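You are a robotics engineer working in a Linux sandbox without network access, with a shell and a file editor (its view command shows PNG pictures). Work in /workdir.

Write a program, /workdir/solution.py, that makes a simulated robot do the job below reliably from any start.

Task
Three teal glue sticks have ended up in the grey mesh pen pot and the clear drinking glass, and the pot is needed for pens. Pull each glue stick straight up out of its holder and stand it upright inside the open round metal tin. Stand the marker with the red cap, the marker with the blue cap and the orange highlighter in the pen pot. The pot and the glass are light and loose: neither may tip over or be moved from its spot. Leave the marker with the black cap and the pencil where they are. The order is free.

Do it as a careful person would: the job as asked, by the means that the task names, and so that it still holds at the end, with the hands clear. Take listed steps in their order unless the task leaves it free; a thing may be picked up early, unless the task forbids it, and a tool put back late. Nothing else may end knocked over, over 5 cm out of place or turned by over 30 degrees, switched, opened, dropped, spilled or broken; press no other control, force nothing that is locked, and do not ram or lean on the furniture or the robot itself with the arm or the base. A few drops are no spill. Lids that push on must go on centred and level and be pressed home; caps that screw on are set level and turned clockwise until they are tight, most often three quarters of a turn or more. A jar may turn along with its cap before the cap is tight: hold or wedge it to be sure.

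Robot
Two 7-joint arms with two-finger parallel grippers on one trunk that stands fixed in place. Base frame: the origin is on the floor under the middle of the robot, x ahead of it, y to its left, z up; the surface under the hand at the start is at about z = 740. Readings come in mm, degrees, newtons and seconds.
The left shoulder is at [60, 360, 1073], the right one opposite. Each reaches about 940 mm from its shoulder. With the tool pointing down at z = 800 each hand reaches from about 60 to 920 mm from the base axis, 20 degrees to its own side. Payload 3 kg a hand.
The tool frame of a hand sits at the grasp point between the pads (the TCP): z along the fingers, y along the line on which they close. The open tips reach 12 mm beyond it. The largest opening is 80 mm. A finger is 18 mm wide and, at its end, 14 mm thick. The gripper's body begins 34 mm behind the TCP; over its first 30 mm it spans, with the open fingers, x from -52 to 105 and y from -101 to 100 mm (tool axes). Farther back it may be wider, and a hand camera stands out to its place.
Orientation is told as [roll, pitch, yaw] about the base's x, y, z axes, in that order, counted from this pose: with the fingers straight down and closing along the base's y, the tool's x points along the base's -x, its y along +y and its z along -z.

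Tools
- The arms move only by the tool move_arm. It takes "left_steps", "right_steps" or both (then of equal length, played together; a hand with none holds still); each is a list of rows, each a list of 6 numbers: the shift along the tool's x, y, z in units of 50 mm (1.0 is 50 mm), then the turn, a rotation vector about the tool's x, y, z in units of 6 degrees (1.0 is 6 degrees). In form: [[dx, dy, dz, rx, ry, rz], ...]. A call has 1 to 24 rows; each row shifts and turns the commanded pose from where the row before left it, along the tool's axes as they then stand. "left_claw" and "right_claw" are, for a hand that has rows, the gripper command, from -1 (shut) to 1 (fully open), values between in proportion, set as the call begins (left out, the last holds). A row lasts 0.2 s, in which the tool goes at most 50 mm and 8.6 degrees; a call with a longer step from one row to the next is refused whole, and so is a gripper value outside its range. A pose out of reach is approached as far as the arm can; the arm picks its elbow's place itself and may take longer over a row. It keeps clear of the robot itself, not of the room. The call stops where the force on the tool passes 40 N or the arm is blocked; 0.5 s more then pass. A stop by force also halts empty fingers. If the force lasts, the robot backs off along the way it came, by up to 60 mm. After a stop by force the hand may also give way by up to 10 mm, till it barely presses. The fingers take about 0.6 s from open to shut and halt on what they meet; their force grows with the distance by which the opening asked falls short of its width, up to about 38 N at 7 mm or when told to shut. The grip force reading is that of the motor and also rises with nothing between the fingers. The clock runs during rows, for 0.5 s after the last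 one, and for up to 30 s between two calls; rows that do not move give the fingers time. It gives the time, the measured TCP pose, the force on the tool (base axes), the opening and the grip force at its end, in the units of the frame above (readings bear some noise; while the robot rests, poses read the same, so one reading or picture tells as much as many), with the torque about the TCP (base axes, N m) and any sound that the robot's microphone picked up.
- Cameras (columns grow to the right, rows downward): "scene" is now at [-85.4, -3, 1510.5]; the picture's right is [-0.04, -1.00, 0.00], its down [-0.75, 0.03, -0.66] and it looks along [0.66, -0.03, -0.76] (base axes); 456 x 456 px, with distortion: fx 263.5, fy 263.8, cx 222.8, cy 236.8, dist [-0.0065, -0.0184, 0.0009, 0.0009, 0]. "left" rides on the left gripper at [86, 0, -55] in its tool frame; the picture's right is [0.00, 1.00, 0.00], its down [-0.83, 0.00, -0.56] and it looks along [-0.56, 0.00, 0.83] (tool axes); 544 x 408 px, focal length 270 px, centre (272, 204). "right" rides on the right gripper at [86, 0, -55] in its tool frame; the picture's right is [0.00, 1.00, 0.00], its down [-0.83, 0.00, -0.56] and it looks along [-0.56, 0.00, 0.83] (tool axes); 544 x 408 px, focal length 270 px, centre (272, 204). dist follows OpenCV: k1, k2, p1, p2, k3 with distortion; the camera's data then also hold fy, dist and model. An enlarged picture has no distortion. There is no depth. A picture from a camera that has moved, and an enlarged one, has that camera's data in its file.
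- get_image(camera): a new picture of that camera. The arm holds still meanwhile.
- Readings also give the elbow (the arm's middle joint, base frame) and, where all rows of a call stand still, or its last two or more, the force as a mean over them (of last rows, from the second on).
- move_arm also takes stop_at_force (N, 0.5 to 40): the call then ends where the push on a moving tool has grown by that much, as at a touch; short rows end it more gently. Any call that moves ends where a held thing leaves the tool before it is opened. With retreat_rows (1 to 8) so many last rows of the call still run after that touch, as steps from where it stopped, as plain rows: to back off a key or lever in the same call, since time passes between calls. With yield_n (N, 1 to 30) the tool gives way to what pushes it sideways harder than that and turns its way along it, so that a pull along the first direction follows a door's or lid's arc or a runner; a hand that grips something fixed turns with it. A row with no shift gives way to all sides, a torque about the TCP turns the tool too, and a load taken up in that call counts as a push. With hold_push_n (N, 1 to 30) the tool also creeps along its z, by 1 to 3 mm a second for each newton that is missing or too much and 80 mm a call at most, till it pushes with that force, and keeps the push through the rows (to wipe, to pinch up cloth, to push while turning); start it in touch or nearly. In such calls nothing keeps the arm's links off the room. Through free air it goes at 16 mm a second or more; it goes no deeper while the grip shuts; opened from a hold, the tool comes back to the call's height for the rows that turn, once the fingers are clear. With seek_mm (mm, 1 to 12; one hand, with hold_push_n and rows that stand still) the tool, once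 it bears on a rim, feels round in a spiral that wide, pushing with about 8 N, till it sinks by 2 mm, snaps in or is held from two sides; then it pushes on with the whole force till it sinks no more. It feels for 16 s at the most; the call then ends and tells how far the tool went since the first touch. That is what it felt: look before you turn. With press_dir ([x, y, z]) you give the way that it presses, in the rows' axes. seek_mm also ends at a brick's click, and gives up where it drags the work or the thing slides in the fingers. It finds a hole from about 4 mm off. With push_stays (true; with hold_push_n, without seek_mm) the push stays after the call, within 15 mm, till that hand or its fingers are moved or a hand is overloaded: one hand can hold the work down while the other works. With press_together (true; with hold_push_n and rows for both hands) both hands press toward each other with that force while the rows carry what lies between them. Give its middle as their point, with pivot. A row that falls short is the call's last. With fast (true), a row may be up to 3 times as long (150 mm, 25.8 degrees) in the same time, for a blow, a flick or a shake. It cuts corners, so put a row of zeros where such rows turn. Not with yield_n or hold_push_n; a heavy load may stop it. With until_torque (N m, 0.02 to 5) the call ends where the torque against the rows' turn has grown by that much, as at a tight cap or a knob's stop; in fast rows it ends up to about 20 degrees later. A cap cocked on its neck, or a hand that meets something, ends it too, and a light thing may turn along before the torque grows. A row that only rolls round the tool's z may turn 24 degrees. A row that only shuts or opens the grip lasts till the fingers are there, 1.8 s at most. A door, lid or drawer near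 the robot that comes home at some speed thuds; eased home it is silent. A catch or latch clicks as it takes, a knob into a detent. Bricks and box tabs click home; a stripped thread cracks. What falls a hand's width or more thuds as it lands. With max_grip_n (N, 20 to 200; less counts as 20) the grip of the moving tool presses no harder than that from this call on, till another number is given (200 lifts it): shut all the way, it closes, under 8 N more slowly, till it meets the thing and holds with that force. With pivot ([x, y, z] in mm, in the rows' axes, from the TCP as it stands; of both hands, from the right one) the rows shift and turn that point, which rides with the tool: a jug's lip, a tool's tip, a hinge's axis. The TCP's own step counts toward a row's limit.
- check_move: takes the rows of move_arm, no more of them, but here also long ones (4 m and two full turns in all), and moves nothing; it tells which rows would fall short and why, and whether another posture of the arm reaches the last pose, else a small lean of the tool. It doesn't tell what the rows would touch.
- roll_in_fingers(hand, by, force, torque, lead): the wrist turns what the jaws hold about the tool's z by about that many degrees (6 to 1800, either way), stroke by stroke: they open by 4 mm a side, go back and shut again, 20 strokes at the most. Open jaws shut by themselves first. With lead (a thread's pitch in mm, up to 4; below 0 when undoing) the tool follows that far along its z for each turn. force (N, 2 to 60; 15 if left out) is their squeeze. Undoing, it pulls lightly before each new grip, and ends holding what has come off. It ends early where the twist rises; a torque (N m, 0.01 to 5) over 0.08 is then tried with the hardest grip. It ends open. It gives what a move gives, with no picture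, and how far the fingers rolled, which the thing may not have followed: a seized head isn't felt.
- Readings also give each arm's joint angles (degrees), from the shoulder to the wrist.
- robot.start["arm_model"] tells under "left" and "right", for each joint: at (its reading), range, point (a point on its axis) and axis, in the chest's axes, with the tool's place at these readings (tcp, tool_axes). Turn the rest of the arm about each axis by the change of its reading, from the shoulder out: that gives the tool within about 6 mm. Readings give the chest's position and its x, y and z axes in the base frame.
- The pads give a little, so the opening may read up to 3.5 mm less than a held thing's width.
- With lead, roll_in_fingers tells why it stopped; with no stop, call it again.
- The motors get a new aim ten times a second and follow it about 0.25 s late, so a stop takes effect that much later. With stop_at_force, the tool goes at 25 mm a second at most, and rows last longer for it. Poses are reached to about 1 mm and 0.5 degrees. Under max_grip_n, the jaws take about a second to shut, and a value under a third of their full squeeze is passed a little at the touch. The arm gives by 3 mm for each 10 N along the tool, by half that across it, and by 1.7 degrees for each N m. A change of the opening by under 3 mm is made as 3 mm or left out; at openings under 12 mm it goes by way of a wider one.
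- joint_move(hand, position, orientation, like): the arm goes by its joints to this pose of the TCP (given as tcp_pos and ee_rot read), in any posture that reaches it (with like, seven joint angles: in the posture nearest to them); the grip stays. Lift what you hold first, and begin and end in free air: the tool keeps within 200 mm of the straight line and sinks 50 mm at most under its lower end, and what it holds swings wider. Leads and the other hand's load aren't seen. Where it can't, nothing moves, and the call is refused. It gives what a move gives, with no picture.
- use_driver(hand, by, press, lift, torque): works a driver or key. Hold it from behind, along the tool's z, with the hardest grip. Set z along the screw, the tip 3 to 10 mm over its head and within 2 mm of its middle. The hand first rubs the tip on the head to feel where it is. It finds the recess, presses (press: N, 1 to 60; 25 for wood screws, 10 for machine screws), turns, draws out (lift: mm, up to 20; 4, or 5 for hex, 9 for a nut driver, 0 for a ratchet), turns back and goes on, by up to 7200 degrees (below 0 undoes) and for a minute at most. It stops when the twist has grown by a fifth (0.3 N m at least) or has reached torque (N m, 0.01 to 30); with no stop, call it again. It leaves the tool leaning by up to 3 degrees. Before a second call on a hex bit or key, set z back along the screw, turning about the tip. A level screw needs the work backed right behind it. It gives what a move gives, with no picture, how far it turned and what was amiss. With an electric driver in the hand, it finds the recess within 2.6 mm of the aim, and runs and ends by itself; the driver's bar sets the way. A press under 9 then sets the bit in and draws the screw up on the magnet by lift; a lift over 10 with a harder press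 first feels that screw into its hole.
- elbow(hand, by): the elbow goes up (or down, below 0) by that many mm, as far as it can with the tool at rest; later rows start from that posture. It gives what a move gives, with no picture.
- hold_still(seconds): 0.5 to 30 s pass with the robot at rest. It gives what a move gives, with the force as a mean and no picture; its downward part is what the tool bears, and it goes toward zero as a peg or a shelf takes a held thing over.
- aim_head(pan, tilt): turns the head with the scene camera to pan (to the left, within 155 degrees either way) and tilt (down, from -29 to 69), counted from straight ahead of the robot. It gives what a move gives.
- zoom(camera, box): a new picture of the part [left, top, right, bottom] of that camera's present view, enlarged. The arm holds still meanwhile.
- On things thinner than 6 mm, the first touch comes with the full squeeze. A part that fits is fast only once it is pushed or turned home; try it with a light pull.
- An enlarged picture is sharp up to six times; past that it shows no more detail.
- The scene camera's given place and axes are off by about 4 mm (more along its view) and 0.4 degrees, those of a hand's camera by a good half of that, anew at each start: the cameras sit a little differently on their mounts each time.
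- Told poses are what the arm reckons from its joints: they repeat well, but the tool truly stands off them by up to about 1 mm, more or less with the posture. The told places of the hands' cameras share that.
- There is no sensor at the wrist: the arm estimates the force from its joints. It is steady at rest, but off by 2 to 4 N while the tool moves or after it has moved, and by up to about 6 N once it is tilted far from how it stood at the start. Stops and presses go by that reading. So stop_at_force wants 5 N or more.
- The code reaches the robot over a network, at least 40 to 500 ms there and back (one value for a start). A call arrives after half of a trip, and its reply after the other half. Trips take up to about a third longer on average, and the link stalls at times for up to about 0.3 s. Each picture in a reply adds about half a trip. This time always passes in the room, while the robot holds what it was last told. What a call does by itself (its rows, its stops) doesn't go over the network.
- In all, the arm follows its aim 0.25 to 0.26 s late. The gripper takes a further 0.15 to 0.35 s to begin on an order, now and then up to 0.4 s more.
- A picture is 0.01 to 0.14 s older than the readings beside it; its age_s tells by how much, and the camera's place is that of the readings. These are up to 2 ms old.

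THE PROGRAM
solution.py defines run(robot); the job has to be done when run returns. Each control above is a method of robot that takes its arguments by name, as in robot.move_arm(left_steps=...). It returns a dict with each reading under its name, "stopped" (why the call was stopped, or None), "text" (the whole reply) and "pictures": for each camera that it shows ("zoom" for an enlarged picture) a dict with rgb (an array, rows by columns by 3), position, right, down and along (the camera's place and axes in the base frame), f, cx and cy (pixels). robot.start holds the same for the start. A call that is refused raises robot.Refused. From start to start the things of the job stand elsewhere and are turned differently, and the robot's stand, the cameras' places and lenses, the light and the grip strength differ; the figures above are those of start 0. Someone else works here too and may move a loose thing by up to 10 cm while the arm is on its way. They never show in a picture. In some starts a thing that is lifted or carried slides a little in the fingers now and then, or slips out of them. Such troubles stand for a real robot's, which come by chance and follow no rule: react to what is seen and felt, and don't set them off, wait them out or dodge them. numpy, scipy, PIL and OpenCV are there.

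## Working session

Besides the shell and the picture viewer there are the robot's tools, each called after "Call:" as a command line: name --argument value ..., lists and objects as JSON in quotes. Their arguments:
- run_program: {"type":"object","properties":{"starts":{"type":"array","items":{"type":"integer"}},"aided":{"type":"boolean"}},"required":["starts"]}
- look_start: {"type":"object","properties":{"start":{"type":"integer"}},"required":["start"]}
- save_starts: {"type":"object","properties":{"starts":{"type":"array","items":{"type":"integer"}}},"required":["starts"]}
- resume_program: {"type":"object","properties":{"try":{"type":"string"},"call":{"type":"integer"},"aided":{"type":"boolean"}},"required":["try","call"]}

Start 0 reads:
time: 0.0
left_tcp_pos: [568.9, 210.7, 1121.2]
left_ee_rot: [0.0, 0.0, 0.0]
left_ft_force: [0.0, 0.0, 0.0]
left_torque: [0.0, 0.0, 0.0]
left_grip_width: 79.9
left_grip_force: 0.2
left_joint angles: [11.2, -4.9, 5.0, 116.7, 0.5, 68.1, 16.0]
left_elbow: [113.0, 342.2, 1395.1]
right_tcp_pos: [551.2, -257.4, 1140.4]
right_ee_rot: [0.1, -0.1, 0.0]
right_ft_force: [0.0, 0.0, 0.0]
right_torque: [0.0, 0.0, 0.0]
right_grip_width: 79.9
right_grip_force: 0.0
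right_joint angles: [5.9, -10.4, 5.5, 120.0, 1.1, 70.3, 10.9]
right_elbow: [82.9, -349.8, 1399.0]
chest position: [-0.1, -0.0, 1072.9]
chest axes: [[1.0, 0.0, 0.0], [0.0, 1.0, 0.0], [0.0, 0.0, 1.0]]
head pan, tilt: [-2.2, 49.0]
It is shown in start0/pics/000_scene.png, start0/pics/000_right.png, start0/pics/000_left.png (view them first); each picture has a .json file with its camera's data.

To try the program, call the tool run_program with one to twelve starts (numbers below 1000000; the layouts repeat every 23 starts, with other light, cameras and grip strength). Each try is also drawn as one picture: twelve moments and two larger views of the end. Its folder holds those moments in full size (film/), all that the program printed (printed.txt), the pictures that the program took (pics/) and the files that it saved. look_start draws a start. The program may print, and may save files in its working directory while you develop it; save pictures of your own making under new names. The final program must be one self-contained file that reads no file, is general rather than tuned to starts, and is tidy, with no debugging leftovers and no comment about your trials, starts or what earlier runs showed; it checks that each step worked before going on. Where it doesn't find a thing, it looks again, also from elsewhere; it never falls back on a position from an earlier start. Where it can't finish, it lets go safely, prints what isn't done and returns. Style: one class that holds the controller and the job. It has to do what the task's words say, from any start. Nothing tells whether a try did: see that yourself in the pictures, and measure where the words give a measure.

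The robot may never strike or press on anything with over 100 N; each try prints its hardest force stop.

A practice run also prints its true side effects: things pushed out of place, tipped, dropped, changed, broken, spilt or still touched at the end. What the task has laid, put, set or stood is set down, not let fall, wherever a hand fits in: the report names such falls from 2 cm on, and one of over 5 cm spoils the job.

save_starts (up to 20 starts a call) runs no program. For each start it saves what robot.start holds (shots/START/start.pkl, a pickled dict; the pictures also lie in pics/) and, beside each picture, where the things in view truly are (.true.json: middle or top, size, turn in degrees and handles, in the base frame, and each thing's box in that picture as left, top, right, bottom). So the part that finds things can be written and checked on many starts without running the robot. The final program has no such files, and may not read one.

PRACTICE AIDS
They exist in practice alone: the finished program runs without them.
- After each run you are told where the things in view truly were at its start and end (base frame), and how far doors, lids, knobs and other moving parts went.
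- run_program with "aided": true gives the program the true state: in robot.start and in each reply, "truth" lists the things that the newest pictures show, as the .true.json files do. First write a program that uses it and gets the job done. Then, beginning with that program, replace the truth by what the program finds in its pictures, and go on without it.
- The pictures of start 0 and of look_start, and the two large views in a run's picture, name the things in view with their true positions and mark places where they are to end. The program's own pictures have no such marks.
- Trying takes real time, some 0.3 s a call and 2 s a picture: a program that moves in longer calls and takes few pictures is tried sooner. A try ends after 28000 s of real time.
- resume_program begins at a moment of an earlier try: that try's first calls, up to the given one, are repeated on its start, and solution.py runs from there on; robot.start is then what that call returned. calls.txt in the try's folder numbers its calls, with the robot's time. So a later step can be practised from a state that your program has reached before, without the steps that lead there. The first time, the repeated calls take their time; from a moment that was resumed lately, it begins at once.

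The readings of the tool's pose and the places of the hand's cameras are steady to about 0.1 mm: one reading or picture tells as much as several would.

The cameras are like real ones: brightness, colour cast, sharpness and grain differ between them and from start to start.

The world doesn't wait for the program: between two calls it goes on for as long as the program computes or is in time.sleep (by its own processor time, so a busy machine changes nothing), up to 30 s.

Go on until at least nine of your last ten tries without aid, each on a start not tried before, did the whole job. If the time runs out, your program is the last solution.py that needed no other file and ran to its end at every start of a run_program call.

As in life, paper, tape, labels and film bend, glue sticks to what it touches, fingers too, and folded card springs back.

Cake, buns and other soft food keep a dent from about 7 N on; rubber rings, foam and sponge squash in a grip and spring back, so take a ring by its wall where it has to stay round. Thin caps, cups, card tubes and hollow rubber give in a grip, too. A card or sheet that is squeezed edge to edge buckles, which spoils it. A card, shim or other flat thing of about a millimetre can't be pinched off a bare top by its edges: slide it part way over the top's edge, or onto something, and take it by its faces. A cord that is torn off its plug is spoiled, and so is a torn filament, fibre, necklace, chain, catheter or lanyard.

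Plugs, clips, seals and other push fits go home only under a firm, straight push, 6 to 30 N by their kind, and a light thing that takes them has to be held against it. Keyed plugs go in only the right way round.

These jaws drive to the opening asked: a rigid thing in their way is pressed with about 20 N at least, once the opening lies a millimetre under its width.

```bash
cd /workdir; ls -laR . | head -50; cat start0/pics/*.json; nproc; free -g; python3 -c "import sys, cv2, numpy, scipy; print(sys.version, cv2.__version__, numpy.__version__, scipy.__version__)"; pip list 2>/dev/null
```

```text
.:
total 16
drwxr-xr-x  4 agent agent 4096 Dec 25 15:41 .
drwxr-xr-x 22 root  root  4096 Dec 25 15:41 ..
drwxr-xr-x  2 agent agent 4096 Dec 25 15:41 pics
drwxr-xr-x  3 agent agent 4096 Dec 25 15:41 start0

./pics:
total 8
drwxr-xr-x 2 agent agent 4096 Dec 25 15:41 .
drwxr-xr-x 4 agent agent 4096 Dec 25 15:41 ..

./start0:
total 12
drwxr-xr-x 3 agent agent 4096 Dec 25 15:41 .
drwxr-xr-x 4 agent agent 4096 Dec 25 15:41 ..
drwxr-xr-x 2 agent agent 4096 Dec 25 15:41 pics

./start0/pics:
total 876
drwxr-xr-x 2 agent agent   4096 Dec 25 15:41 .
drwxr-xr-x 3 agent agent   4096 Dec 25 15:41 ..
-rw-r--r-- 1 agent agent    193 Jan  1  1970 000_left.json
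-rw-r--r-- 1 agent agent 297407 Jan  1  1970 000_left.png
-rw-r--r-- 1 agent agent    191 Jan  1  1970 000_right.json
-rw-r--r-- 1 agent agent 301559 Jan  1  1970 000_right.png
-rw-r--r-- 1 agent agent    274 Jan  1  1970 000_scene.json
-rw-r--r-- 1 agent agent 271706 Jan  1  1970 000_scene.png
{"position": [483.2, 210.4, 1176.0], "right": [-0.0002, 1.0, -0.0003], "down": [0.827, 0.0004, 0.5623], "along": [0.5623, -0.0002, -0.827], "f": 270.4, "cx": 272.0, "cy": 204.0, "age_s": 0.042}{"position": [465.9, -257.6, 1194.2], "right": [0.0003, 1.0, 0.0002], "down": [0.8262, -0.0004, 0.5634], "along": [0.5634, 0.0, -0.8262], "f": 270.4, "cx": 272.0, "cy": 204.0, "age_s": 0.038}{"position": [-85.4, -3.0, 1510.5], "right": [-0.0386, -0.9993, 0.0], "down": [-0.7545, 0.0291, -0.6557], "along": [0.6552, -0.0253, -0.755], "f": 263.5, "cx": 222.8, "cy": 236.8, "fy": 263.8, "dist": [-0.0065, -0.0184, 0.0009, 0.0009, 0], "model": "radial", "age_s": 0.025}2
               total        used        free      shared  buff/cache   available
Mem:               3           0           3           0           0           3
Swap:              0           0           0
3.13.15 (main, Aug  5 2026, 12:25:43) [GCC 15.3.0] 4.12.0 2.3.5 1.16.1
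```

View /workdir/start0/pics/000_scene.png

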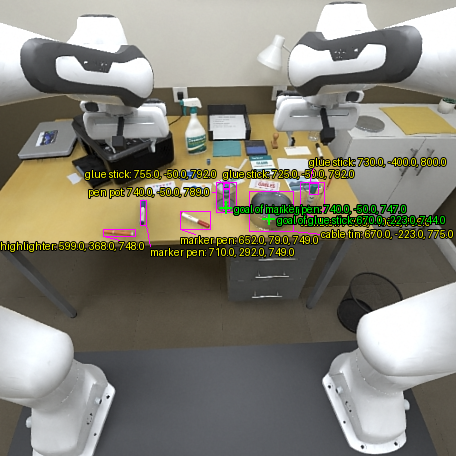

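View /workdir/start0/pics/000_right.png

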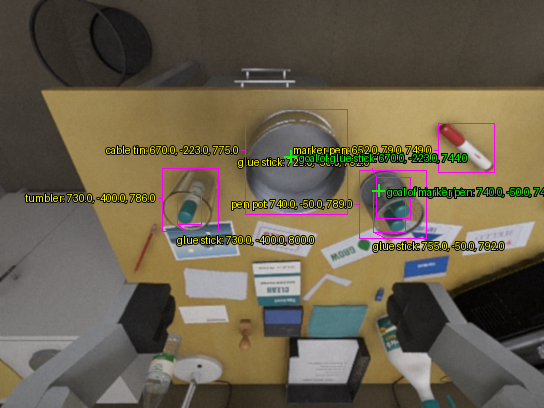

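View /workdir/start0/pics/000_left.png

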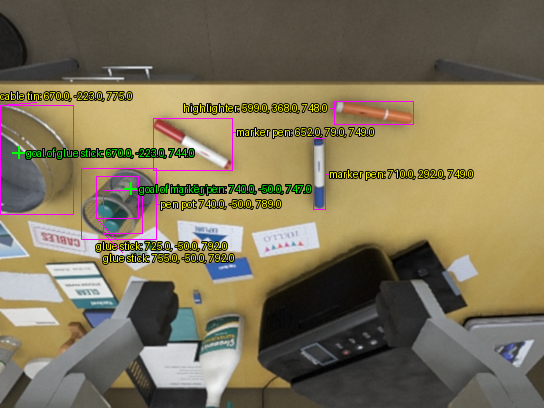

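Call:
save_starts --starts '[0,1,2,3,4,5,6,7,8,9,10,11]'

```text
shots/0: start.pkl, pics/000_scene.true.json, pics/000_right.true.json, pics/000_left.true.json
shots/1: start.pkl, pics/000_scene.true.json, pics/000_right.true.json, pics/000_left.true.json
shots/2: start.pkl, pics/000_scene.true.json, pics/000_right.true.json, pics/000_left.true.json
shots/3: start.pkl, pics/000_scene.true.json, pics/000_right.true.json, pics/000_left.true.json
shots/4: start.pkl, pics/000_scene.true.json, pics/000_right.true.json, pics/000_left.true.json
shots/5: start.pkl, pics/000_scene.true.json, pics/000_right.true.json, pics/000_left.true.json
shots/6: start.pkl, pics/000_scene.true.json, pics/000_right.true.json, pics/000_left.true.json
shots/7: start.pkl, pics/000_scene.true.json, pics/000_right.true.json, pics/000_left.true.json
shots/8: start.pkl, pics/000_scene.true.json, pics/000_right.true.json, pics/000_left.true.json
shots/9: start.pkl, pics/000_scene.true.json, pics/000_right.true.json, pics/000_left.true.json
shots/10: start.pkl, pics/000_scene.true.json, pics/000_right.true.json, pics/000_left.true.json
shots/11: start.pkl, pics/000_scene.true.json, pics/000_right.true.json, pics/000_left.true.json
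```

```bash
cd /workdir; ls shots/0/pics; cat shots/0/pics/000_scene.true.json; echo; python3 -c "
import pickle
s=pickle.load(open('shots/0/start.pkl','rb'))
for k,v in s.items():
    if k=='pictures':
        for c,p in v.items(): print(c,{a:(b if a!='rgb' else b.shape) for a,b in p.items()})
    else: print(k,':',v)
"
```

```text
000_left.json
000_left.png
000_left.true.json
000_right.json
000_right.png
000_right.true.json
000_scene.json
000_scene.png
000_scene.true.json
{"time_s": 0.0, "things": [{"name": "glue stick", "centre": [725.0, -50.0, 792.0], "size": [25.0, 24.0, 97.0], "yaw": -90.0, "tilt": 0, "foot_top_z": [744.0, 841.0], "box": [223, 188, 229, 210]}, {"name": "tin", "top": [670.0, -223.0, 744.0], "size": [115.0, 115.0], "yaw": -158.0}, {"name": "glue stick", "centre": [755.0, -50.0, 792.0], "size": [25.0, 24.0, 97.0], "yaw": -90.0, "tilt": 0, "foot_top_z": [744.0, 841.0], "box": [223, 183, 229, 189]}, {"name": "glue stick", "centre": [730.0, -400.0, 800.0], "size": [25.0, 24.0, 97.0], "yaw": -90.0, "tilt": 0, "foot_top_z": [752.0, 849.0], "box": [309, 183, 318, 194]}, {"name": "marker pen", "centre": [652.0, 79.0, 749.0], "size": [135.0, 20.0, 18.0], "yaw": -124.0, "tilt": 0, "foot_top_z": [740.0, 758.0], "box": [180, 211, 210, 229]}, {"name": "pen pot", "centre": [740.0, -50.0, 789.0], "size": [80.0, 80.0, 98.0], "yaw": -90.0, "tilt": 0, "foot_top_z": [740.0, 838.0], "box": [216, 182, 236, 212]}, {"name": "highlighter", "centre": [599.0, 368.0, 748.0], "size": [122.0, 17.0, 17.0], "yaw": 81.0, "tilt": 0, "foot_top_z": [740.0, 757.0], "box": [103, 229, 135, 236]}, {"name": "marker pen", "centre": [710.0, 292.0, 749.0], "size": [135.0, 20.0, 18.0], "yaw": 7.0, "tilt": 0, "foot_top_z": [740.0, 758.0], "box": [140, 200, 146, 225]}, {"name": "tumbler", "centre":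 [730.0, -400.0, 786.0], "size": [80.0, 78.0, 92.0], "yaw": -90.0, "tilt": 0, "foot_top_z": [740.0, 832.0], "box": [300, 182, 324, 211]}, {"name": "cable tin", "centre": [670.0, -223.0, 775.0], "size": [160.0, 160.0, 70.0], "yaw": -158.0, "tilt": 0, "foot_top_z": [740.0, 810.0], "box": [249, 191, 293, 231]}]}
stopped : None
text : time: 0.0
left_tcp_pos: [568.9, 210.7, 1121.2]
left_ee_rot: [0.0, 0.0, 0.0]
left_ft_force: [0.0, 0.0, 0.0]
left_torque: [0.0, 0.0, 0.0]
left_grip_width: 79.9
left_grip_force: 0.2
left_joint angles: [11.2, -4.9, 5.0, 116.7, 0.5, 68.1, 16.0]
left_elbow: [113.0, 342.2, 1395.1]
right_tcp_pos: [551.2, -257.4, 1140.4]
right_ee_rot: [0.1, -0.1, 0.0]
right_ft_force: [0.0, 0.0, 0.0]
right_torque: [0.0, 0.0, 0.0]
right_grip_width: 79.9
right_grip_force: 0.0
right_joint angles: [5.9, -10.4, 5.5, 120.0, 1.1, 70.3, 10.9]
right_elbow: [82.9, -349.8, 1399.0]
chest position: [-0.1, -0.0, 1072.9]
chest axes: [[1.0, 0.0, 0.0], [0.0, 1.0, 0.0], [0.0, 0.0, 1.0]]
head pan, tilt: [-2.2, 49.0]
time : 0.0
left_tcp_pos : [568.9, 210.7, 1121.2]
left_ee_rot : [0.0, 0.0, 0.0]
left_ft_force : [0.0, 0.0, 0.0]
left_torque : [0.0, 0.0, 0.0]
left_grip_width : 79.9
left_grip_force : 0.2
left_joint angles : [11.2, -4.9, 5.0, 116.7, 0.5, 68.1, 16.0]
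left_elbow : [113.0, 342.2, 1395.1]
right_tcp_pos : [551.2, -257.4, 1140.4]
right_ee_rot : [0.1, -0.1, 0.0]
right_ft_force : [0.0, 0.0, 0.0]
right_torque : [0.0, 0.0, 0.0]
right_grip_width : 79.9
right_grip_force : 0.0
right_joint angles : [5.9, -10.4, 5.5, 120.0, 1.1, 70.3, 10.9]
right_elbow : [82.9, -349.8, 1399.0]
chest position : [-0.1, -0.0, 1072.9]
chest axes : [[1.0, 0.0, 0.0], [0.0, 1.0, 0.0], [0.0, 0.0, 1.0]]
head pan, tilt : [-2.2, 49.0]
scene {'position': array([ -85.4,   -3. , 1510.5]), 'right': array([-0.0386, -0.9993,  0.    ]), 'down': array([-0.7545,  0.0291, -0.6557]), 'along': array([ 0.6552, -0.0253, -0.755 ]), 'f': 263.5, 'cx': 222.8, 'cy': 236.8, 'fy': 263.8, 'dist': array([-0.0065, -0.0184,  0.0009,  0.0009,  0.    ]), 'model': 'radial', 'age_s': 0.025, 'rgb': (456, 456, 3)}
right {'position': array([ 465.9, -257.6, 1194.2]), 'right': array([3.e-04, 1.e+00, 2.e-04]), 'down': array([ 8.262e-01, -4.000e-04,  5.634e-01]), 'along': array([ 0.5634,  0.    , -0.8262]), 'f': 270.4, 'cx': 272.0, 'cy': 204.0, 'age_s': 0.038, 'rgb': (408, 544, 3)}
left {'position': array([ 483.2,  210.4, 1176. ]), 'right': array([-2.e-04,  1.e+00, -3.e-04]), 'down': array([8.270e-01, 4.000e-04, 5.623e-01]), 'along': array([ 5.623e-01, -2.000e-04, -8.270e-01]), 'f': 270.4, 'cx': 272.0, 'cy': 204.0, 'age_s': 0.042, 'rgb': (408, 544, 3)}
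arm_model : {'left': {'at': [11.2, -4.88, 5.0, 116.74, 0.45, 68.12, 16.01], 'range': [[-164.0, 164.0], [-99.0, 99.0], [-164.0, 164.0], [6.0, 174.0], [-164.0, 164.0], [-33.0, 179.0], [-209.0, 119.0]], 'point': [[60.0, 360.0, 0.0], [60.0, 360.0, 0.0], [33.6, 365.2, 314.9], [112.6, 342.3, 321.8], [484.4, 234.9, 255.3], [484.4, 234.9, 255.3], [569.0, 210.6, 148.3]], 'axis': [[0.0, 0.0, -1.0], [0.1942, 0.981, 0.0], [0.0835, -0.0165, -0.9964], [0.2787, 0.9604, 0.0074], [-0.892, 0.256, 0.3726], [0.2759, 0.9612, 0.0001], [-0.0001, -0.0001, 1.0]], 'slides': [False, False, False, False, False, False, False], 'tcp': [569.1, 210.6, 48.3], 'tool_axes': [[-1.0, 0.0001, -0.0001], [0.0001, 1.0, 0.0001], [0.0001, 0.0001, -1.0]]}, 'right': {'at': [5.91, -10.4, 5.47, 119.97, 1.09, 70.31, 10.95], 'range': [[-164.0, 164.0], [-99.0, 99.0], [-164.0, 164.0], [6.0, 174.0], [-164.0, 164.0], [-33.0, 179.0], [-209.0, 119.0]], 'point': [[60.0, -360.0, 0.0], [60.0, -360.0, 0.0], [3.2, -365.9, 310.8], [82.8, -349.7, 325.6], [464.8, -274.3, 274.4], [464.8, -274.3, 274.4], [551.3, -257.5, 167.5]], 'axis': [[0.0, 0.0, 1.0], [-0.103, 0.9947, 0.0], [-0.1796, -0.0186, 0.9836], [-0.1958, 0.9805, -0.0172], [0.9248, 0.1788, -0.3357], [-0.1896, 0.9819, 0.0007], [0.0011, 0.0009, -1.0]], 'slides': [False, False, False, False, False, False, False], 'tcp': [551.4, -257.4, 67.5], 'tool_axes': [[-1.0, 0.0003, -0.0011], [0.0003, 1.0, 0.0009], [0.0011, 0.0009, -1.0]]}}
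```

Call:
save_starts --starts '[12,13,14,15,16,17,18,19,20,21,22]'

```text
shots/12: start.pkl, pics/000_scene.true.json, pics/000_right.true.json, pics/000_left.true.json
shots/13: start.pkl, pics/000_scene.true.json, pics/000_right.true.json, pics/000_left.true.json
shots/14: start.pkl, pics/000_scene.true.json, pics/000_right.true.json, pics/000_left.true.json
shots/15: start.pkl, pics/000_scene.true.json, pics/000_right.true.json, pics/000_left.true.json
shots/16: start.pkl, pics/000_scene.true.json, pics/000_right.true.json, pics/000_left.true.json
shots/17: start.pkl, pics/000_scene.true.json, pics/000_right.true.json, pics/000_left.true.json
shots/18: start.pkl, pics/000_scene.true.json, pics/000_right.true.json, pics/000_left.true.json
shots/19: start.pkl, pics/000_scene.true.json, pics/000_right.true.json, pics/000_left.true.json
shots/20: start.pkl, pics/000_scene.true.json, pics/000_right.true.json, pics/000_left.true.json
shots/21: start.pkl, pics/000_scene.true.json, pics/000_right.true.json, pics/000_left.true.json
shots/22: start.pkl, pics/000_scene.true.json, pics/000_right.true.json, pics/000_left.true.json
```

```bash
cd /workdir; cat > tools_dump.py <<'E'
import json,pickle
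for s in range(23):
    st=pickle.load(open(f'shots/{s}/start.pkl','rb'))
    print('==',s,st['left_tcp_pos'],st['right_tcp_pos'],st['head pan, tilt'],st['chest position'], st['left_ee_rot'],st['right_ee_rot'], st['scene']['position'] if 'scene' in st else '')
    seen={}
    for c in ['scene','left','right']:
        for t in json.load(open(f'shots/{s}/pics/000_{c}.true.json'))['things']:
            k=(t['name'],tuple(t.get('centre',t.get('top'))))
            seen[k]=t
    for k,t in sorted(seen.items()):
        print('  ',k[0],k[1],t['size'],t['yaw'],t.get('tilt'),t.get('foot_top_z'))
E
python3 tools_dump.py; python3 -c "
import pickle
s=pickle.load(open('shots/0/start.pkl','rb'));print(s.keys())"
```

```text
== 0 [568.9, 210.7, 1121.2] [551.2, -257.4, 1140.4] [-2.2, 49.0] [-0.1, -0.0, 1072.9] [0.0, 0.0, 0.0] [0.1, -0.1, 0.0] 
   cable tin (670.0, -223.0, 775.0) [160.0, 160.0, 70.0] -158.0 0 [740.0, 810.0]
   glue stick (725.0, -50.0, 792.0) [25.0, 24.0, 97.0] -90.0 0 [744.0, 841.0]
   glue stick (730.0, -400.0, 800.0) [25.0, 24.0, 97.0] -90.0 0 [752.0, 849.0]
   glue stick (755.0, -50.0, 792.0) [25.0, 24.0, 97.0] -90.0 0 [744.0, 841.0]
   highlighter (599.0, 368.0, 748.0) [122.0, 17.0, 17.0] 81.0 0 [740.0, 757.0]
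   marker pen (652.0, 79.0, 749.0) [135.0, 20.0, 18.0] -124.0 0 [740.0, 758.0]
   marker pen (710.0, 292.0, 749.0) [135.0, 20.0, 18.0] 7.0 0 [740.0, 758.0]
   pen pot (740.0, -50.0, 789.0) [80.0, 80.0, 98.0] -90.0 0 [740.0, 838.0]
   tin (670.0, -223.0, 744.0) [115.0, 115.0] -158.0 None None
   tumbler (730.0, -400.0, 786.0) [80.0, 78.0, 92.0] -90.0 0 [740.0, 832.0]
== 1 [520.9, 283.6, 1119.9] [538.1, -203.8, 1067.0] [1.9, 42.9] [0.1, -0.0, 1072.9] [0.0, -0.1, 0.0] [0.0, 0.0, 0.0] 
   backing of the cables sticker (822.0, -135.0, 740.0) [134.0, 72.0, 0.0] -106.0 0 [740.0, 740.0]
   cable tin (662.0, -120.0, 775.0) [160.0, 160.0, 70.0] 8.0 0 [740.0, 810.0]
   clear cables sticker (819.0, -144.0, 740.0) [110.0, 60.0, 0.0] -106.0 0 [740.0, 741.0]
   glue stick (675.0, 50.0, 792.0) [25.0, 24.0, 97.0] -90.0 0 [744.0, 841.0]
   glue stick (680.0, -300.0, 800.0) [25.0, 24.0, 97.0] -90.0 0 [752.0, 849.0]
   glue stick (705.0, 50.0, 792.0) [25.0, 24.0, 97.0] -90.0 0 [744.0, 841.0]
   highlighter (649.0, 388.0, 748.0) [122.0, 17.0, 17.0] 39.0 0 [740.0, 757.0]
   marker pen (559.0, 76.0, 749.0) [135.0, 20.0, 18.0] -131.0 0 [740.0, 758.0]
   marker pen (608.0, 226.0, 749.0) [135.0, 20.0, 18.0] 88.0 0 [740.0, 758.0]
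   pen pot (690.0, 50.0, 789.0) [80.0, 80.0, 98.0] -90.0 0 [740.0, 838.0]
   tin (662.0, -120.0, 744.0) [115.0, 115.0] 8.0 None None
   tumbler (680.0, -300.0, 786.0) [80.0, 78.0, 92.0] -90.0 0 [740.0, 832.0]
== 2 [628.4, 148.4, 1126.3] [592.2, -260.0, 1092.4] [0.2, 38.1] [0.1, -0.0, 1073.0] [0.0, 0.0, 0.0] [0.0, 0.0, -0.1] 
   cable tin (666.0, -239.0, 775.0) [160.0, 160.0, 70.0] 26.0 0 [740.0, 810.0]
   clear cables sticker (869.0, -244.0, 740.0) [110.0, 60.0, 0.0] -106.0 0 [740.0, 741.0]
   glue stick (725.0, -50.0, 792.0) [25.0, 24.0, 97.0] -90.0 0 [744.0, 841.0]
   glue stick (730.0, -400.0, 800.0) [25.0, 24.0, 97.0] -90.0 0 [752.0, 849.0]
   glue stick (755.0, -50.0, 792.0) [25.0, 24.0, 97.0] -90.0 0 [744.0, 841.0]
   highlighter (682.0, 66.0, 748.0) [122.0, 17.0, 17.0] 82.0 0 [740.0, 757.0]
   marker pen (672.0, 314.0, 749.0) [135.0, 20.0, 18.0] -47.0 0 [740.0, 758.0]
   marker pen (779.0, 71.0, 749.0) [135.0, 20.0, 18.0] -73.0 0 [740.0, 758.0]
   pen pot (740.0, -50.0, 789.0) [80.0, 80.0, 98.0] -90.0 0 [740.0, 838.0]
   tin (666.0, -239.0, 744.0) [115.0, 115.0] 26.0 None None
   tumbler (730.0, -400.0, 786.0) [80.0, 78.0, 92.0] -90.0 0 [740.0, 832.0]
== 3 [606.3, 282.2, 1096.0] [482.2, -267.2, 1154.4] [-1.6, 38.1] [-0.1, 0.0, 1072.9] [0.1, 0.0, 0.2] [0.0, 0.0, 0.0] 
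   backing of the explore sticker (762.0, 128.0, 740.0) [134.0, 72.0, 0.0] -97.0 0 [740.0, 740.0]
   backing of the hello sticker (772.0, 290.0, 740.0) [134.0, 72.0, 0.0] -77.0 0 [740.0, 740.0]
   cable tin (600.0, -194.0, 775.0) [160.0, 160.0, 70.0] -73.0 0 [740.0, 810.0]
   clear explore sticker (761.0, 119.0, 740.0) [110.0, 60.0, 0.0] -97.0 0 [740.0, 741.0]
   clear hello sticker (774.0, 281.0, 740.0) [110.0, 60.0, 0.0] -77.0 0 [740.0, 741.0]
   glue stick (625.0, 0.0, 792.0) [25.0, 24.0, 97.0] -90.0 0 [744.0, 841.0]
   glue stick (630.0, -350.0, 800.0) [25.0, 24.0, 97.0] -90.0 0 [752.0, 849.0]
   glue stick (655.0, 0.0, 792.0) [25.0, 24.0, 97.0] -90.0 0 [744.0, 841.0]
   highlighter (619.0, 134.0, 748.0) [122.0, 17.0, 17.0] -159.0 0 [740.0, 757.0]
   marker pen (516.0, -18.0, 749.0) [135.0, 20.0, 18.0] 122.0 0 [740.0, 758.0]
   marker pen (662.0, 370.0, 749.0) [135.0, 20.0, 18.0] -37.0 0 [740.0, 758.0]
   pen pot (640.0, 0.0, 789.0) [80.0, 80.0, 98.0] -90.0 0 [740.0, 838.0]
dict_keys(['stopped', 'text', 'time', 'left_tcp_pos', 'left_ee_rot', 'left_ft_force', 'left_torque', 'left_grip_width', 'left_grip_force', 'left_joint angles', 'left_elbow', 'right_tcp_pos', 'right_ee_rot', 'right_ft_force', 'right_torque', 'right_grip_width', 'right_grip_force', 'right_joint angles', 'right_elbow', 'chest position', 'chest axes', 'head pan, tilt', 'pictures', 'arm_model'])Traceback (most recent call last):
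  File "/workdir/tools_dump.py", line 11, in <module>
    print('  ',k[0],k[1],t['size'],t['yaw'],t.get('tilt'),t.get('foot_top_z'))
                         ~^^^^^^^^
KeyError: 'size'
```

```bash
cd /workdir; python3 -c "
from PIL import Image
for name,rng in (('a',range(0,12)),('b',range(12,23))):
    W=Image.new('RGB',(456*4,456*3))
    for i,s in enumerate(rng):
        W.paste(Image.open(f'shots/{s}/pics/000_scene.png'),(456*(i%4),456*(i//4)))
    W.save(f'/tmp/m_{name}.png')
"
```

```text
(no output)
```

View /tmp/m_a.png

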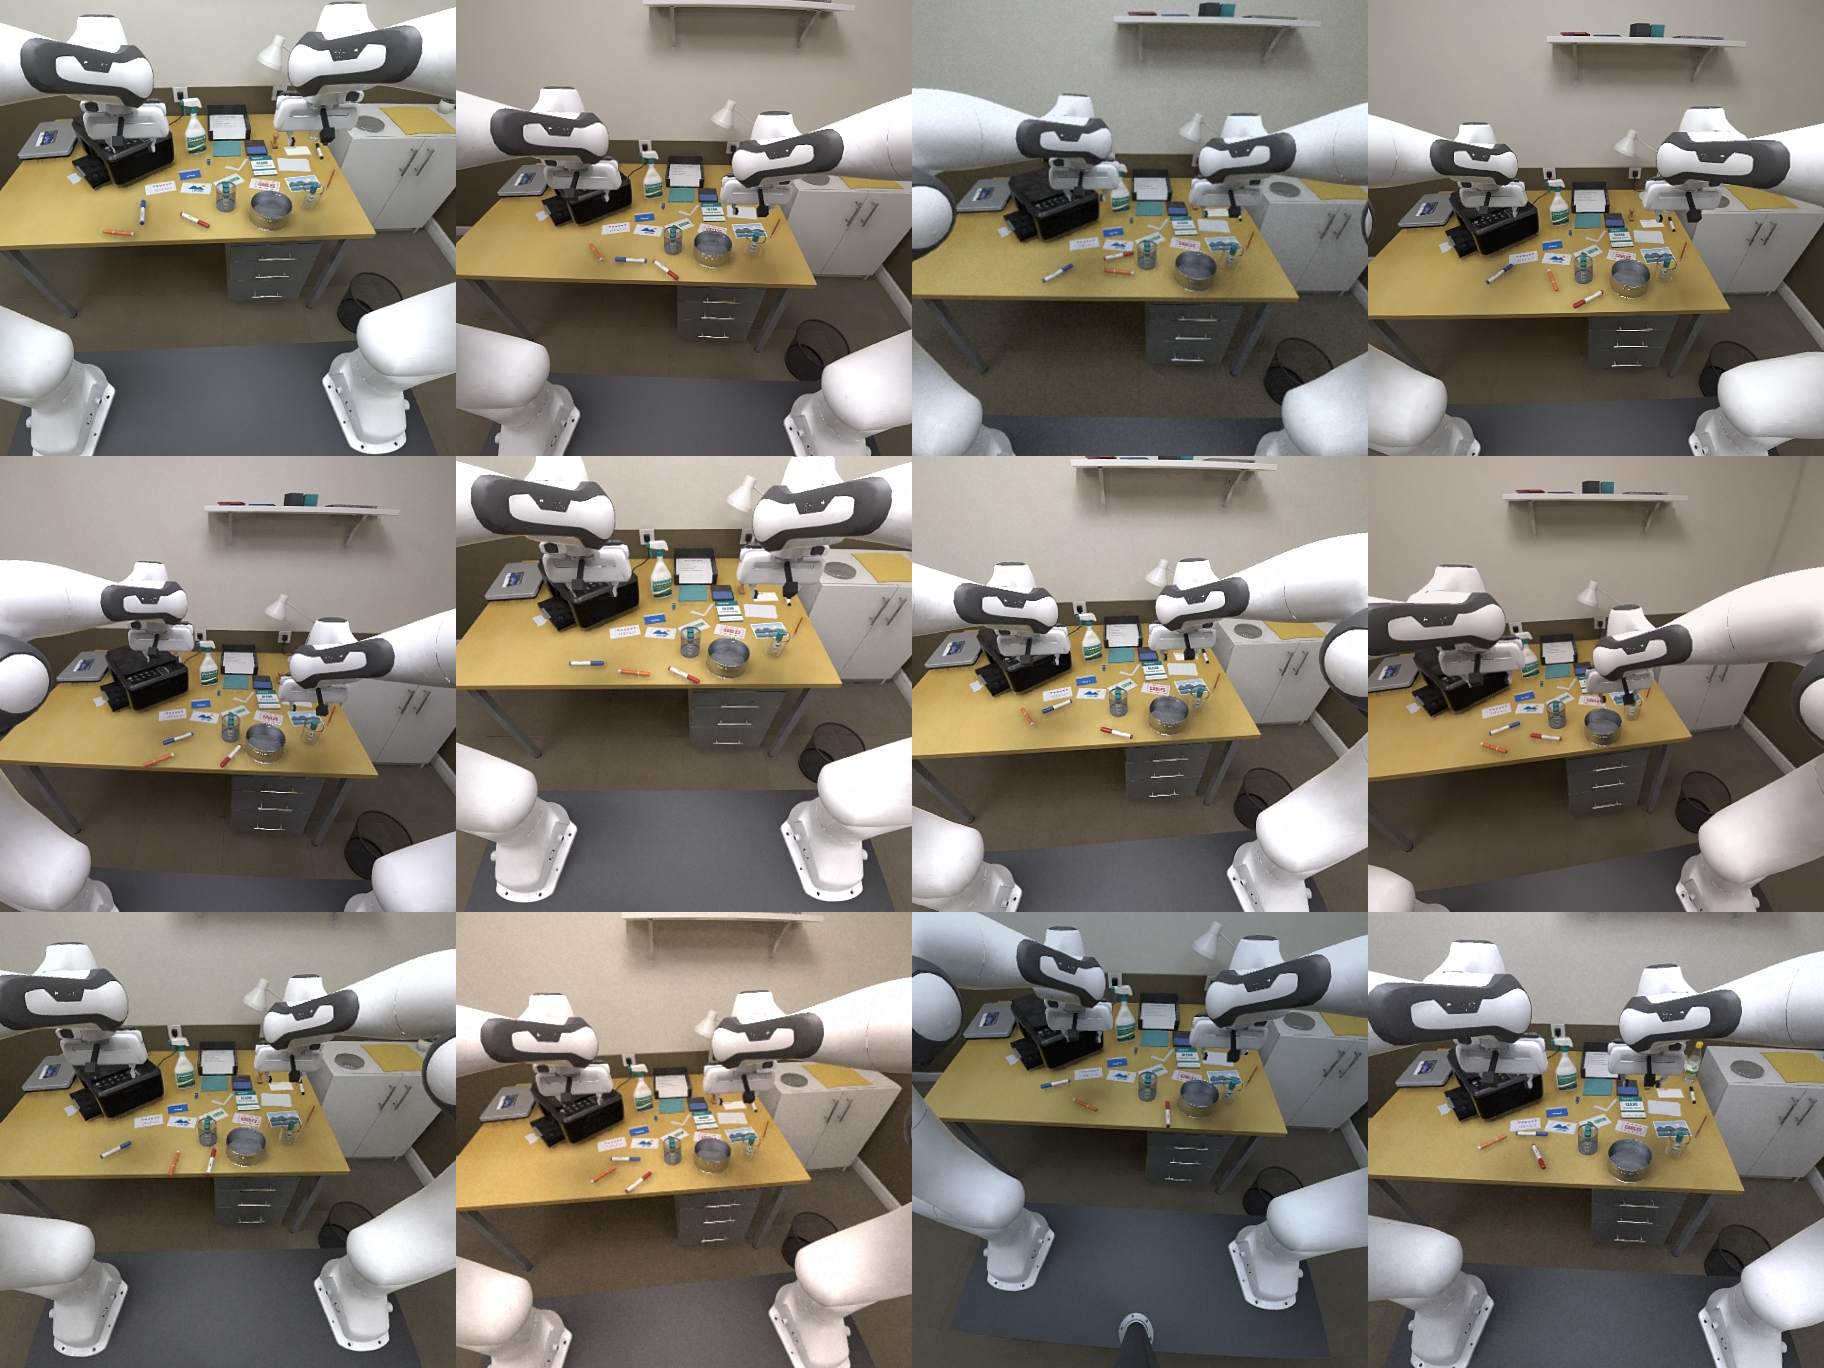

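```bash
cd /workdir; cat > tools_dump.py <<'E'
import json,pickle
for s in range(23):
    st=pickle.load(open(f'shots/{s}/start.pkl','rb'))
    seen={}
    for c in ['scene','left','right']:
        for t in json.load(open(f'shots/{s}/pics/000_{c}.true.json'))['things']:
            k=(t['name'],tuple(t.get('centre',t.get('top',[0,0,0]))))
            seen[k]=t
    out=[]
    for k,t in sorted(seen.items()):
        if 'sticker' in k[0] or k[0]=='tin': continue
        out.append(f"{k[0][:6]}({k[1][0]:.0f},{k[1][1]:.0f},{k[1][2]:.0f}|{t.get('yaw',0):.0f})")
    print(s,[round(x) for x in st['left_tcp_pos']],[round(x) for x in st['right_tcp_pos']],' '.join(out))
E
python3 tools_dump.py; cat shots/3/pics/000_*.true.json | python3 -c "
import sys,re
print(set(re.findall(r'\"name\": \"([^\"]+)\"',sys.stdin.read())))"; cat shots/*/pics/000_*.true.json | python3 -c "
import sys,re
print(set(re.findall(r'\"name\": \"([^\"]+)\"[^}]*?\"size\": (\[[^\]]*\])',sys.stdin.read())))"
```

```text
0 [569, 211, 1121] [551, -257, 1140] cable (670,-223,775|-158) glue s(725,-50,792|-90) glue s(730,-400,800|-90) glue s(755,-50,792|-90) highli(599,368,748|81) marker(652,79,749|-124) marker(710,292,749|7) pen po(740,-50,789|-90) tumble(730,-400,786|-90)
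1 [521, 284, 1120] [538, -204, 1067] cable (662,-120,775|8) glue s(675,50,792|-90) glue s(680,-300,800|-90) glue s(705,50,792|-90) highli(649,388,748|39) marker(559,76,749|-131) marker(608,226,749|88) pen po(690,50,789|-90) tumble(680,-300,786|-90)
2 [628, 148, 1126] [592, -260, 1092] cable (666,-239,775|26) glue s(725,-50,792|-90) glue s(730,-400,800|-90) glue s(755,-50,792|-90) highli(682,66,748|82) marker(672,314,749|-47) marker(779,71,749|-73) pen po(740,-50,789|-90) tumble(730,-400,786|-90)
3 [606, 282, 1096] [482, -267, 1154] cable (600,-194,775|-73) glue s(625,0,792|-90) glue s(630,-350,800|-90) glue s(655,0,792|-90) highli(619,134,748|-159) marker(516,-18,749|122) marker(662,370,749|-37) pen po(640,0,789|-90) printe(896,399,913|0) printe(878,421,913|0) tumble(630,-350,786|-90)
4 [626, 226, 1159] [523, -242, 1050] cable (626,-144,775|-90) glue s(675,0,792|-90) glue s(680,-350,800|-90) glue s(705,0,792|-90) highli(537,286,748|120) marker(575,-5,749|145) marker(658,230,749|119) pen po(690,0,789|-90) printe(876,486,913|0) printe(946,398,913|0) tumble(680,-350,786|-90)
5 [546, 215, 1129] [546, -249, 1122] cable (664,-194,775|82) glue s(725,-50,792|-90) glue s(730,-400,800|-90) glue s(755,-50,792|-90) highli(612,170,748|-99) marker(598,-21,749|-123) marker(663,367,749|-90) pen po(740,-50,789|-90) tumble(730,-400,786|-90)
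6 [582, 237, 1088] [577, -206, 1089] cable (614,-205,775|92) glue s(675,0,792|-90) glue s(680,-350,800|-90) glue s(705,0,792|-90) highli(674,394,748|35) marker(557,13,749|68) marker(728,275,749|118) pen po(690,0,789|-90) printe(928,420,913|0) tumble(680,-350,786|-90)
7 [500, 164, 1156] [495, -201, 1055] cable (650,-193,775|107) glue s(725,0,792|-90) glue s(730,-350,800|-90) glue s(755,0,792|-90) highli(627,265,748|-120) marker(652,53,749|72) marker(733,233,749|-69) pen po(740,0,789|-90) tumble(730,-350,786|-90)
8 [503, 287, 1158] [594, -214, 1077] cable (569,-108,775|83) glue s(625,50,792|-90) glue s(630,-300,800|-90) glue s(655,50,792|-90) highli(506,184,748|170) lake p(777,-315,740|-84) marker(510,33,749|-10) marker(583,441,749|-53) pen po(640,50,789|-90) tumble(630,-300,786|-90)
9 [570, 227, 1134] [531, -237, 1134] cable (662,-224,775|78) glue s(675,-50,792|-90) glue s(680,-400,800|-90) glue s(705,-50,792|-90) highli(618,251,748|-51) marker(561,100,749|-48) marker(701,165,749|-96) pen po(690,-50,789|-90) printe(911,392,913|0) printe(928,370,913|0) tumble(680,-400,786|-90)
10 [623, 220, 1050] [534, -212, 1062] cable (646,-215,775|91) glue s(675,0,792|-90) glue s(680,-350,800|-90) glue s(705,0,792|-90) highli(608,266,748|-118) marker(576,-91,749|1) marker(734,429,749|113) pen po(690,0,789|-90) printe(876,486,913|0) printe(928,420,913|0) tumble(680,-350,786|-90)
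11 [461, 235, 1158] [562, -112, 1104] cable (553,-110,775|-100) glue s(625,50,792|-90) glue s(630,-300,800|-90) glue s(655,50,792|-90) highli(647,449,748|-49) marker(576,243,749|-151) marker(702,295,749|-90) pen po(640,50,789|-90) tumble(630,-300,786|-90)
12 [484, 284, 1078] [509, -157, 1138] cable (590,-125,775|125) glue s(675,50,792|-90) glue s(680,-300,800|-90) glue s(705,50,792|-90) highli(538,314,748|-77) marker(567,135,749|-78) marker(694,189,749|151) pen po(690,50,789|-90) tumble(680,-300,786|-90)
13 [465, 222, 1098] [598, -162, 1134] cable (669,-105,775|-87) glue s(675,50,792|-90) glue s(680,-300,800|-90) glue s(705,50,792|-90) highli(679,349,748|14) marker(551,90,749|-100) marker(659,194,749|31) pen po(690,50,789|-90) tumble(680,-300,786|-90)
14 [558, 153, 1109] [489, -238, 1109] cable (665,-189,775|178) glue s(675,0,792|-90) glue s(680,-350,800|-90) glue s(705,0,792|-90) highli(661,170,748|64) marker(550,82,749|-70) marker(695,385,749|104) pen po(690,0,789|-90) tumble(680,-350,786|-90)
15 [496, 240, 1074] [567, -269, 1099] cable (612,-178,775|103) glue s(675,0,792|-90) glue s(680,-350,800|-90) glue s(705,0,792|-90) highli(564,347,748|96) marker(621,17,749|96) marker(629,377,749|113) pen po(690,0,789|-90) tumble(680,-350,786|-90)
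16 [604, 259, 1050] [552, -216, 1106] cable (608,-199,775|-1) glue s(675,0,792|-90) glue s(680,-350,800|-90) glue s(705,0,792|-90) highli(611,110,748|29) marker(521,-27,749|-89) marker(649,400,749|-178) pen po(690,0,789|-90) printe(911,442,913|0) printe(946,398,913|0) printe(928,420,913|0) tumble(680,-350,786|-90)
17 [515, 164, 1086] [547, -325, 1094] cable (612,-236,775|174) glue s(675,-50,792|-90) glue s(680,-400,800|-90) glue s(705,-50,792|-90) highli(534,363,748|93) marker(653,97,749|-134) marker(705,348,749|63) pen po(690,-50,789|-90) tumble(680,-400,786|-90)
18 [578, 228, 1065] [521, -180, 1096] cable (640,-130,775|-90) glue s(675,50,792|-90) glue s(680,-300,800|-90) glue s(705,50,792|-90) highli(647,287,748|-41) marker(531,-169,749|-89) marker(679,416,749|-20) pen po(690,50,789|-90) tumble(680,-300,786|-90)
19 [548, 172, 1107] [455, -241, 1102] cable (545,-186,775|150) glue s(625,0,792|-90) glue s(630,-350,800|-90) glue s(655,0,792|-90) highli(598,365,748|169) marker(502,99,749|-99) marker(701,280,749|-93) pen po(640,0,789|-90) tumble(630,-350,786|-90)
20 [610, 268, 1142] [584, -246, 1102] cable (587,-129,775|-147) glue s(675,50,792|-90) glue s(680,-300,800|-90) glue s(705,50,792|-90) highli(698,327,748|-67) lake p(827,-315,740|-84) marker(558,218,749|100) marker(582,335,749|-179) pen po(690,50,789|-90) printe(876,536,913|0) printe(946,448,913|0) tumble(680,-300,786|-90)
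21 [642, 217, 1064] [426, -297, 1050] glue s(725,-50,792|-90) glue s(730,-400,800|-90) glue s(755,-50,792|-90) highli(721,338,748|124) marker(582,-158,749|86) marker(787,121,749|-93) pen po(740,-50,789|-90) printe(961,392,913|0) printe(996,348,913|0) printe(978,370,913|0) tumble(730,-400,786|-90)
22 [494, 192, 1150] [607, -246, 1084] cable (667,-215,775|-3) glue s(725,-50,792|-90) glue s(730,-400,800|-90) glue s(755,-50,792|-90) highli(640,278,748|-22) marker(618,76,749|-176) marker(689,169,749|-39) pen po(740,-50,789|-90) tumble(730,-400,786|-90)
{'printer test button', 'highlighter', 'tumbler', 'pen pot', 'cable tin', 'printer stop button', 'tin', 'clear explore sticker', 'backing of the explore sticker', 'glue stick', 'clear hello sticker', 'backing of the hello sticker', 'marker pen'}
{('clear cables sticker', '[110.0, 60.0, 0.0]'), ('backing of the cables sticker', '[134.0, 72.0, 0.0]'), ('glue stick', '[25.0, 24.0, 97.0]'), ('backing of the explore sticker', '[134.0, 72.0, 0.0]'), ('lake photo', '[150.0, 100.0, 0.0]'), ('pen pot', '[80.0, 80.0, 98.0]'), ('tumbler', '[80.0, 78.0, 92.0]'), ('marker pen', '[135.0, 20.0, 18.0]'), ('highlighter', '[122.0, 17.0, 17.0]'), ('clear hello sticker', '[110.0, 60.0, 0.0]'), ('tin', '[115.0, 115.0]'), ('clear explore sticker', '[110.0, 60.0, 0.0]'), ('cable tin', '[160.0, 160.0, 70.0]'), ('backing of the hello sticker', '[134.0, 72.0, 0.0]')}
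```

```bash
cd /workdir; mkdir -p dev; cat > dev/base.py <<'E'
import numpy as np, time, pickle
from scipy.spatial.transform import Rotation as Rot
R0=np.diag([-1.,1.,-1.])
def rot_of(rpy): return Rot.from_euler('xyz',rpy,degrees=True).as_matrix()@R0
def rpy_of(R): return Rot.from_matrix(R@R0).as_euler('xyz',degrees=True)
class B:
    def __init__(s,robot):
        s.r=robot; s.last=robot.start
    def pose(s,h): return np.array(s.last[h+'_tcp_pos'],float),rot_of(s.last[h+'_ee_rot'])
    def rows(s,h,p,R,step=45,turn=8):
        p0,Ra=s.pose(h); p=np.array(p,float)
        rv=Rot.from_matrix(Ra.T@R).as_rotvec()
        n=int(max(1,np.ceil(np.linalg.norm(p-p0)/step),np.ceil(np.degrees(np.linalg.norm(rv))/turn)))
        out=[];Rc=Ra
        for i in range(n):
            out.append(list(Rc.T@(p-p0)/n/50)+list(np.degrees(rv)/n/6))
            Rc=Rc@Rot.from_rotvec(rv/n).as_matrix()
        return [[float(x) for x in r] for r in out]
    def go(s,h,p,R=None,claw=None,step=45,**kw):
        if R is None: R=s.pose(h)[1]
        rows=s.rows(h,p,R,step)
        while rows:
            a={h+'_steps':rows[:24]}; rows=rows[24:]
            if claw is not None: a[h+'_claw']=claw
            t=time.time()
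            s.last=s.r.move_arm(**a,**kw)
            print('go',h,np.round(p,1),np.round(rpy_of(R),1),'->',s.last[h+'_tcp_pos'],s.last[h+'_ee_rot'],'w',s.last[h+'_grip_width'],'F',s.last[h+'_ft_force'],s.last['stopped'],list(s.last['pictures']),'t',s.last['time'],round(time.time()-t,1))
            if s.last['stopped']: break
        return s.last
E
cat dev/base.py > solution.py; cat >> solution.py <<'E'
def run(robot):
    b=B(robot)
    print([a for a in dir(robot) if not a.startswith('_')])
    r=b.go('right',[700,-50,930],rot_of([0,0,0]))
    print(r['text'])
    t=time.time();z=robot.zoom(camera='right',box=[172,130,372,330]);print(time.time()-t, z.keys(), z['text'],{k:(v if k!='rgb' else v.shape) for k,v in z['pictures']['zoom'].items()})
    r=b.go('right',[740,-50,880],rot_of([0,0,0]),claw=-0.2)
    z=robot.zoom(camera='right',box=[172,170,372,370])
    r=b.go('right',[700,-400,930],rot_of([0,0,0]),claw=1)
    z=robot.zoom(camera='right',box=[172,130,372,330])
    r=b.go('right',[600,-223,950],rot_of([0,0,0]),claw=-1)
    z=robot.zoom(camera='right',box=[122,50,422,350])
    r=b.go('left',[600,80,860],rot_of([0,0,0]))
    z=robot.zoom(camera='left',box=[122,50,422,350])
    r=b.go('left',[650,330,900],rot_of([0,0,0]))
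    z=robot.zoom(camera='left',box=[122,50,422,350])
    r=b.go('right',[550,-200,1000],rot_of([0,0,0]),claw=-0.3)
    r=b.go('left',[550,200,1000],rot_of([90,0,0]))
    r=robot.get_image(camera='left'); print(r['text'],r.keys())
    r=b.go('left',[550,100,1000],rot_of([-90,0,0]))
    r=robot.get_image(camera='left')
    r=robot.get_image(camera='scene')
    z=robot.zoom(camera='scene',box=[160,100,360,300])
E
```

```text
(no output)
```

Call:
run_program --starts '[0]' --aided true

```text
start 0: the program ran to its end; ended at 25 s after 19 calls; force stops 0; side effects: none; picture: runs/003_start0/film.png
truly, at the start (base frame, mm): glue stick middle [725.0, -50.0, 792.0], turned -90.0 degrees; tin top [670.0, -223.0, 744.0], turned -158.0 degrees; glue stick middle [755.0, -50.0, 792.0], turned -90.0 degrees; glue stick middle [730.0, -400.0, 800.0], turned -90.0 degrees; marker pen middle [652.0, 79.0, 749.0], turned -124.0 degrees; pen pot middle [740.0, -50.0, 789.0], turned -90.0 degrees; highlighter middle [599.0, 368.0, 748.0], turned 81.0 degrees; marker pen middle [710.0, 292.0, 749.0], turned 7.0 degrees; tumbler middle [730.0, -400.0, 786.0], turned -90.0 degrees; cable tin middle [670.0, -223.0, 775.0], turned -158.0 degrees
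truly, at the end (base frame, mm): glue stick middle [725.0, -50.0, 792.0], turned -90.0 degrees; tin top [670.0, -223.0, 744.0], turned -158.0 degrees; glue stick middle [755.0, -50.0, 792.0], turned -90.0 degrees; glue stick middle [730.0, -400.0, 800.0], turned -90.0 degrees; marker pen middle [652.0, 79.0, 749.0], turned -124.0 degrees; pen pot middle [740.0, -50.0, 789.0], turned -90.0 degrees; highlighter middle [599.0, 368.0, 748.0], turned 81.0 degrees; marker pen middle [710.0, 292.0, 749.0], turned 7.0 degrees; tumbler middle [730.0, -400.0, 786.0], turned -90.0 degrees; cable tin middle [670.0, -223.0, 775.0], turned -158.0 degrees; clear explore sticker middle [861.0, 69.0, 740.0], turned -97.0 degrees; backing of the explore sticker middle [862.0, 78.0, 740.0], turned -97.0 degrees; clear cables sticker middle [870.0, -244.0, 740.0], turned -106.0 degrees; backing of the cables sticker middle [872.0, -235.0, 740.0], turned -106.0 degrees; clear hello sticker middle [874.0, 231.0, 740.0], turned -77.0 degrees; backing of the hello sticker middle [872.0, 240.0, 740.0], turned -77.0 degrees
truly, parts that move: printer scan button slides from 0 (shut) to 2 (open) mm: -0 at the start, -0 to -0 on the way, -0 at the end; printer test button slides from 0 (shut) to 2 (open) mm: -0 at the start, -0 to -0 on the way, -0 at the end; printer stop button slides from 0 (shut) to 2 (open) mm: -0 at the start, -0 to -0 on the way, -0 at the end
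['Refused', 'start']
go right [700 -50 930] [0. 0. 0.] -> [700.4, -50.5, 929.6] [-0.1, 0.1, 0.0] w 79.9 F [-2.9, -0.2, 1.4] None [] t 2.2 2.2
time: 2.2
left_tcp_pos: [568.6, 210.5, 1121.4]
left_ee_rot: [0.0, 0.0, 0.0]
left_ft_force: [0.9, -0.7, 0.6]
left_torque: [0.2, 0.09, 0.0]
left_grip_width: 79.9
left_grip_force: 0.1
left_joint angles: [11.2, -4.9, 5.0, 116.7, 0.4, 68.1, 16.0]
left_elbow: [113.0, 342.2, 1395.1]
right_tcp_pos: [700.4, -50.5, 929.6]
right_ee_rot: [-0.1, 0.1, 0.0]
right_ft_force: [-2.9, -0.2, 1.4]
right_torque: [0.0, -0.36, -0.12]
right_grip_width: 79.9
right_grip_force: 0.2
right_joint angles: [17.8, 37.5, 10.1, 85.6, -7.3, 57.6, 29.8]
right_elbow: [300.0, -268.0, 1274.0]
right joints allow a turn about the tool's z of: [100.0, -260.0]
chest position: [-0.3, -0.1, 1072.9]
chest axes: [[1.0, 0.0001, 0.0002], [-0.0001, 1.0, 0.0001], [-0.0002, -0.0001, 1.0]]
head pan, tilt: [-2.2, 49.0]
1.11491060256958 dict_keys(['stopped', 'text', '2.04 times; it has an f, cx and cy of its own', 'truth', 'pictures']) 2.04 times; it has an f, cx and cy of its own {'position': array([614.9, -49.9, 983.4]), 'right': array([-5.e-04,  1.e+00, -7.e-04]), 'down': array([8.274e-01, 8.000e-04, 5.615e-01]), 'along': array([ 5.615e-01, -3.000e-04, -8.275e-01]), 'f': 551.5, 'cx': 272.0, 'cy': 151.0, 'age_s': 0.047, 'rgb': (408, 544, 3)}
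go right [740 -50 880] [0. 0. 0.] -> [740.2, -49.8, 880.3] [-0.1, -0.1, -0.1] w 32.1 F [-1.4, 0.0, 1.8] None [] t 4.0 1.4
go right [ 700 -400  930] [0. 0. 0.] -> [700.2, -400.3, 929.1] [0.3, 0.1, 0.2] w 79.9 F [-1.0, 0.4, 0.8] None [] t 6.4 1.8
go right [ 600 -223  950] [0. 0. 0.] -> [600.1, -221.9, 949.7] [-0.1, -0.2, -0.3] w 0.0 F [-0.8, -1.4, 1.6] None [] t 8.3 1.7
go left [600  80 860] [0. 0. 0.] -> [599.4, 80.7, 860.3] [0.1, 0.1, 0.1] w 79.9 F [0.5, 0.2, 1.2] None [] t 10.5 1.9
go left [650 330 900] [0. 0. 0.] -> [651.0, 328.8, 899.7] [-0.3, -0.1, -0.3] w 79.9 F [1.3, -1.3, 1.8] None [] t 12.6 2.2
go right [ 550 -200 1000] [0. 0. 0.] -> [549.9, -200.1, 999.0] [-0.4, -0.1, 0.3] w 28.1 F [-0.6, -0.1, 1.4] None [] t 13.8 1.0
go left [ 550  200 1000] [90.  0.  0.] -> [550.0, 200.4, 1000.0] [89.8, -0.1, 0.1] w 79.9 F [0.0, -0.5, 2.6] None [] t 17.7 3.0
taken dict_keys(['stopped', 'text', 'taken', 'truth', 'pictures'])
go left [ 550  100 1000] [-90.   0.   0.] -> [550.3, 98.8, 999.8] [-89.5, 0.4, 0.1] w 79.9 F [0.7, 1.5, 0.5] None [] t 23.9 4.5
```

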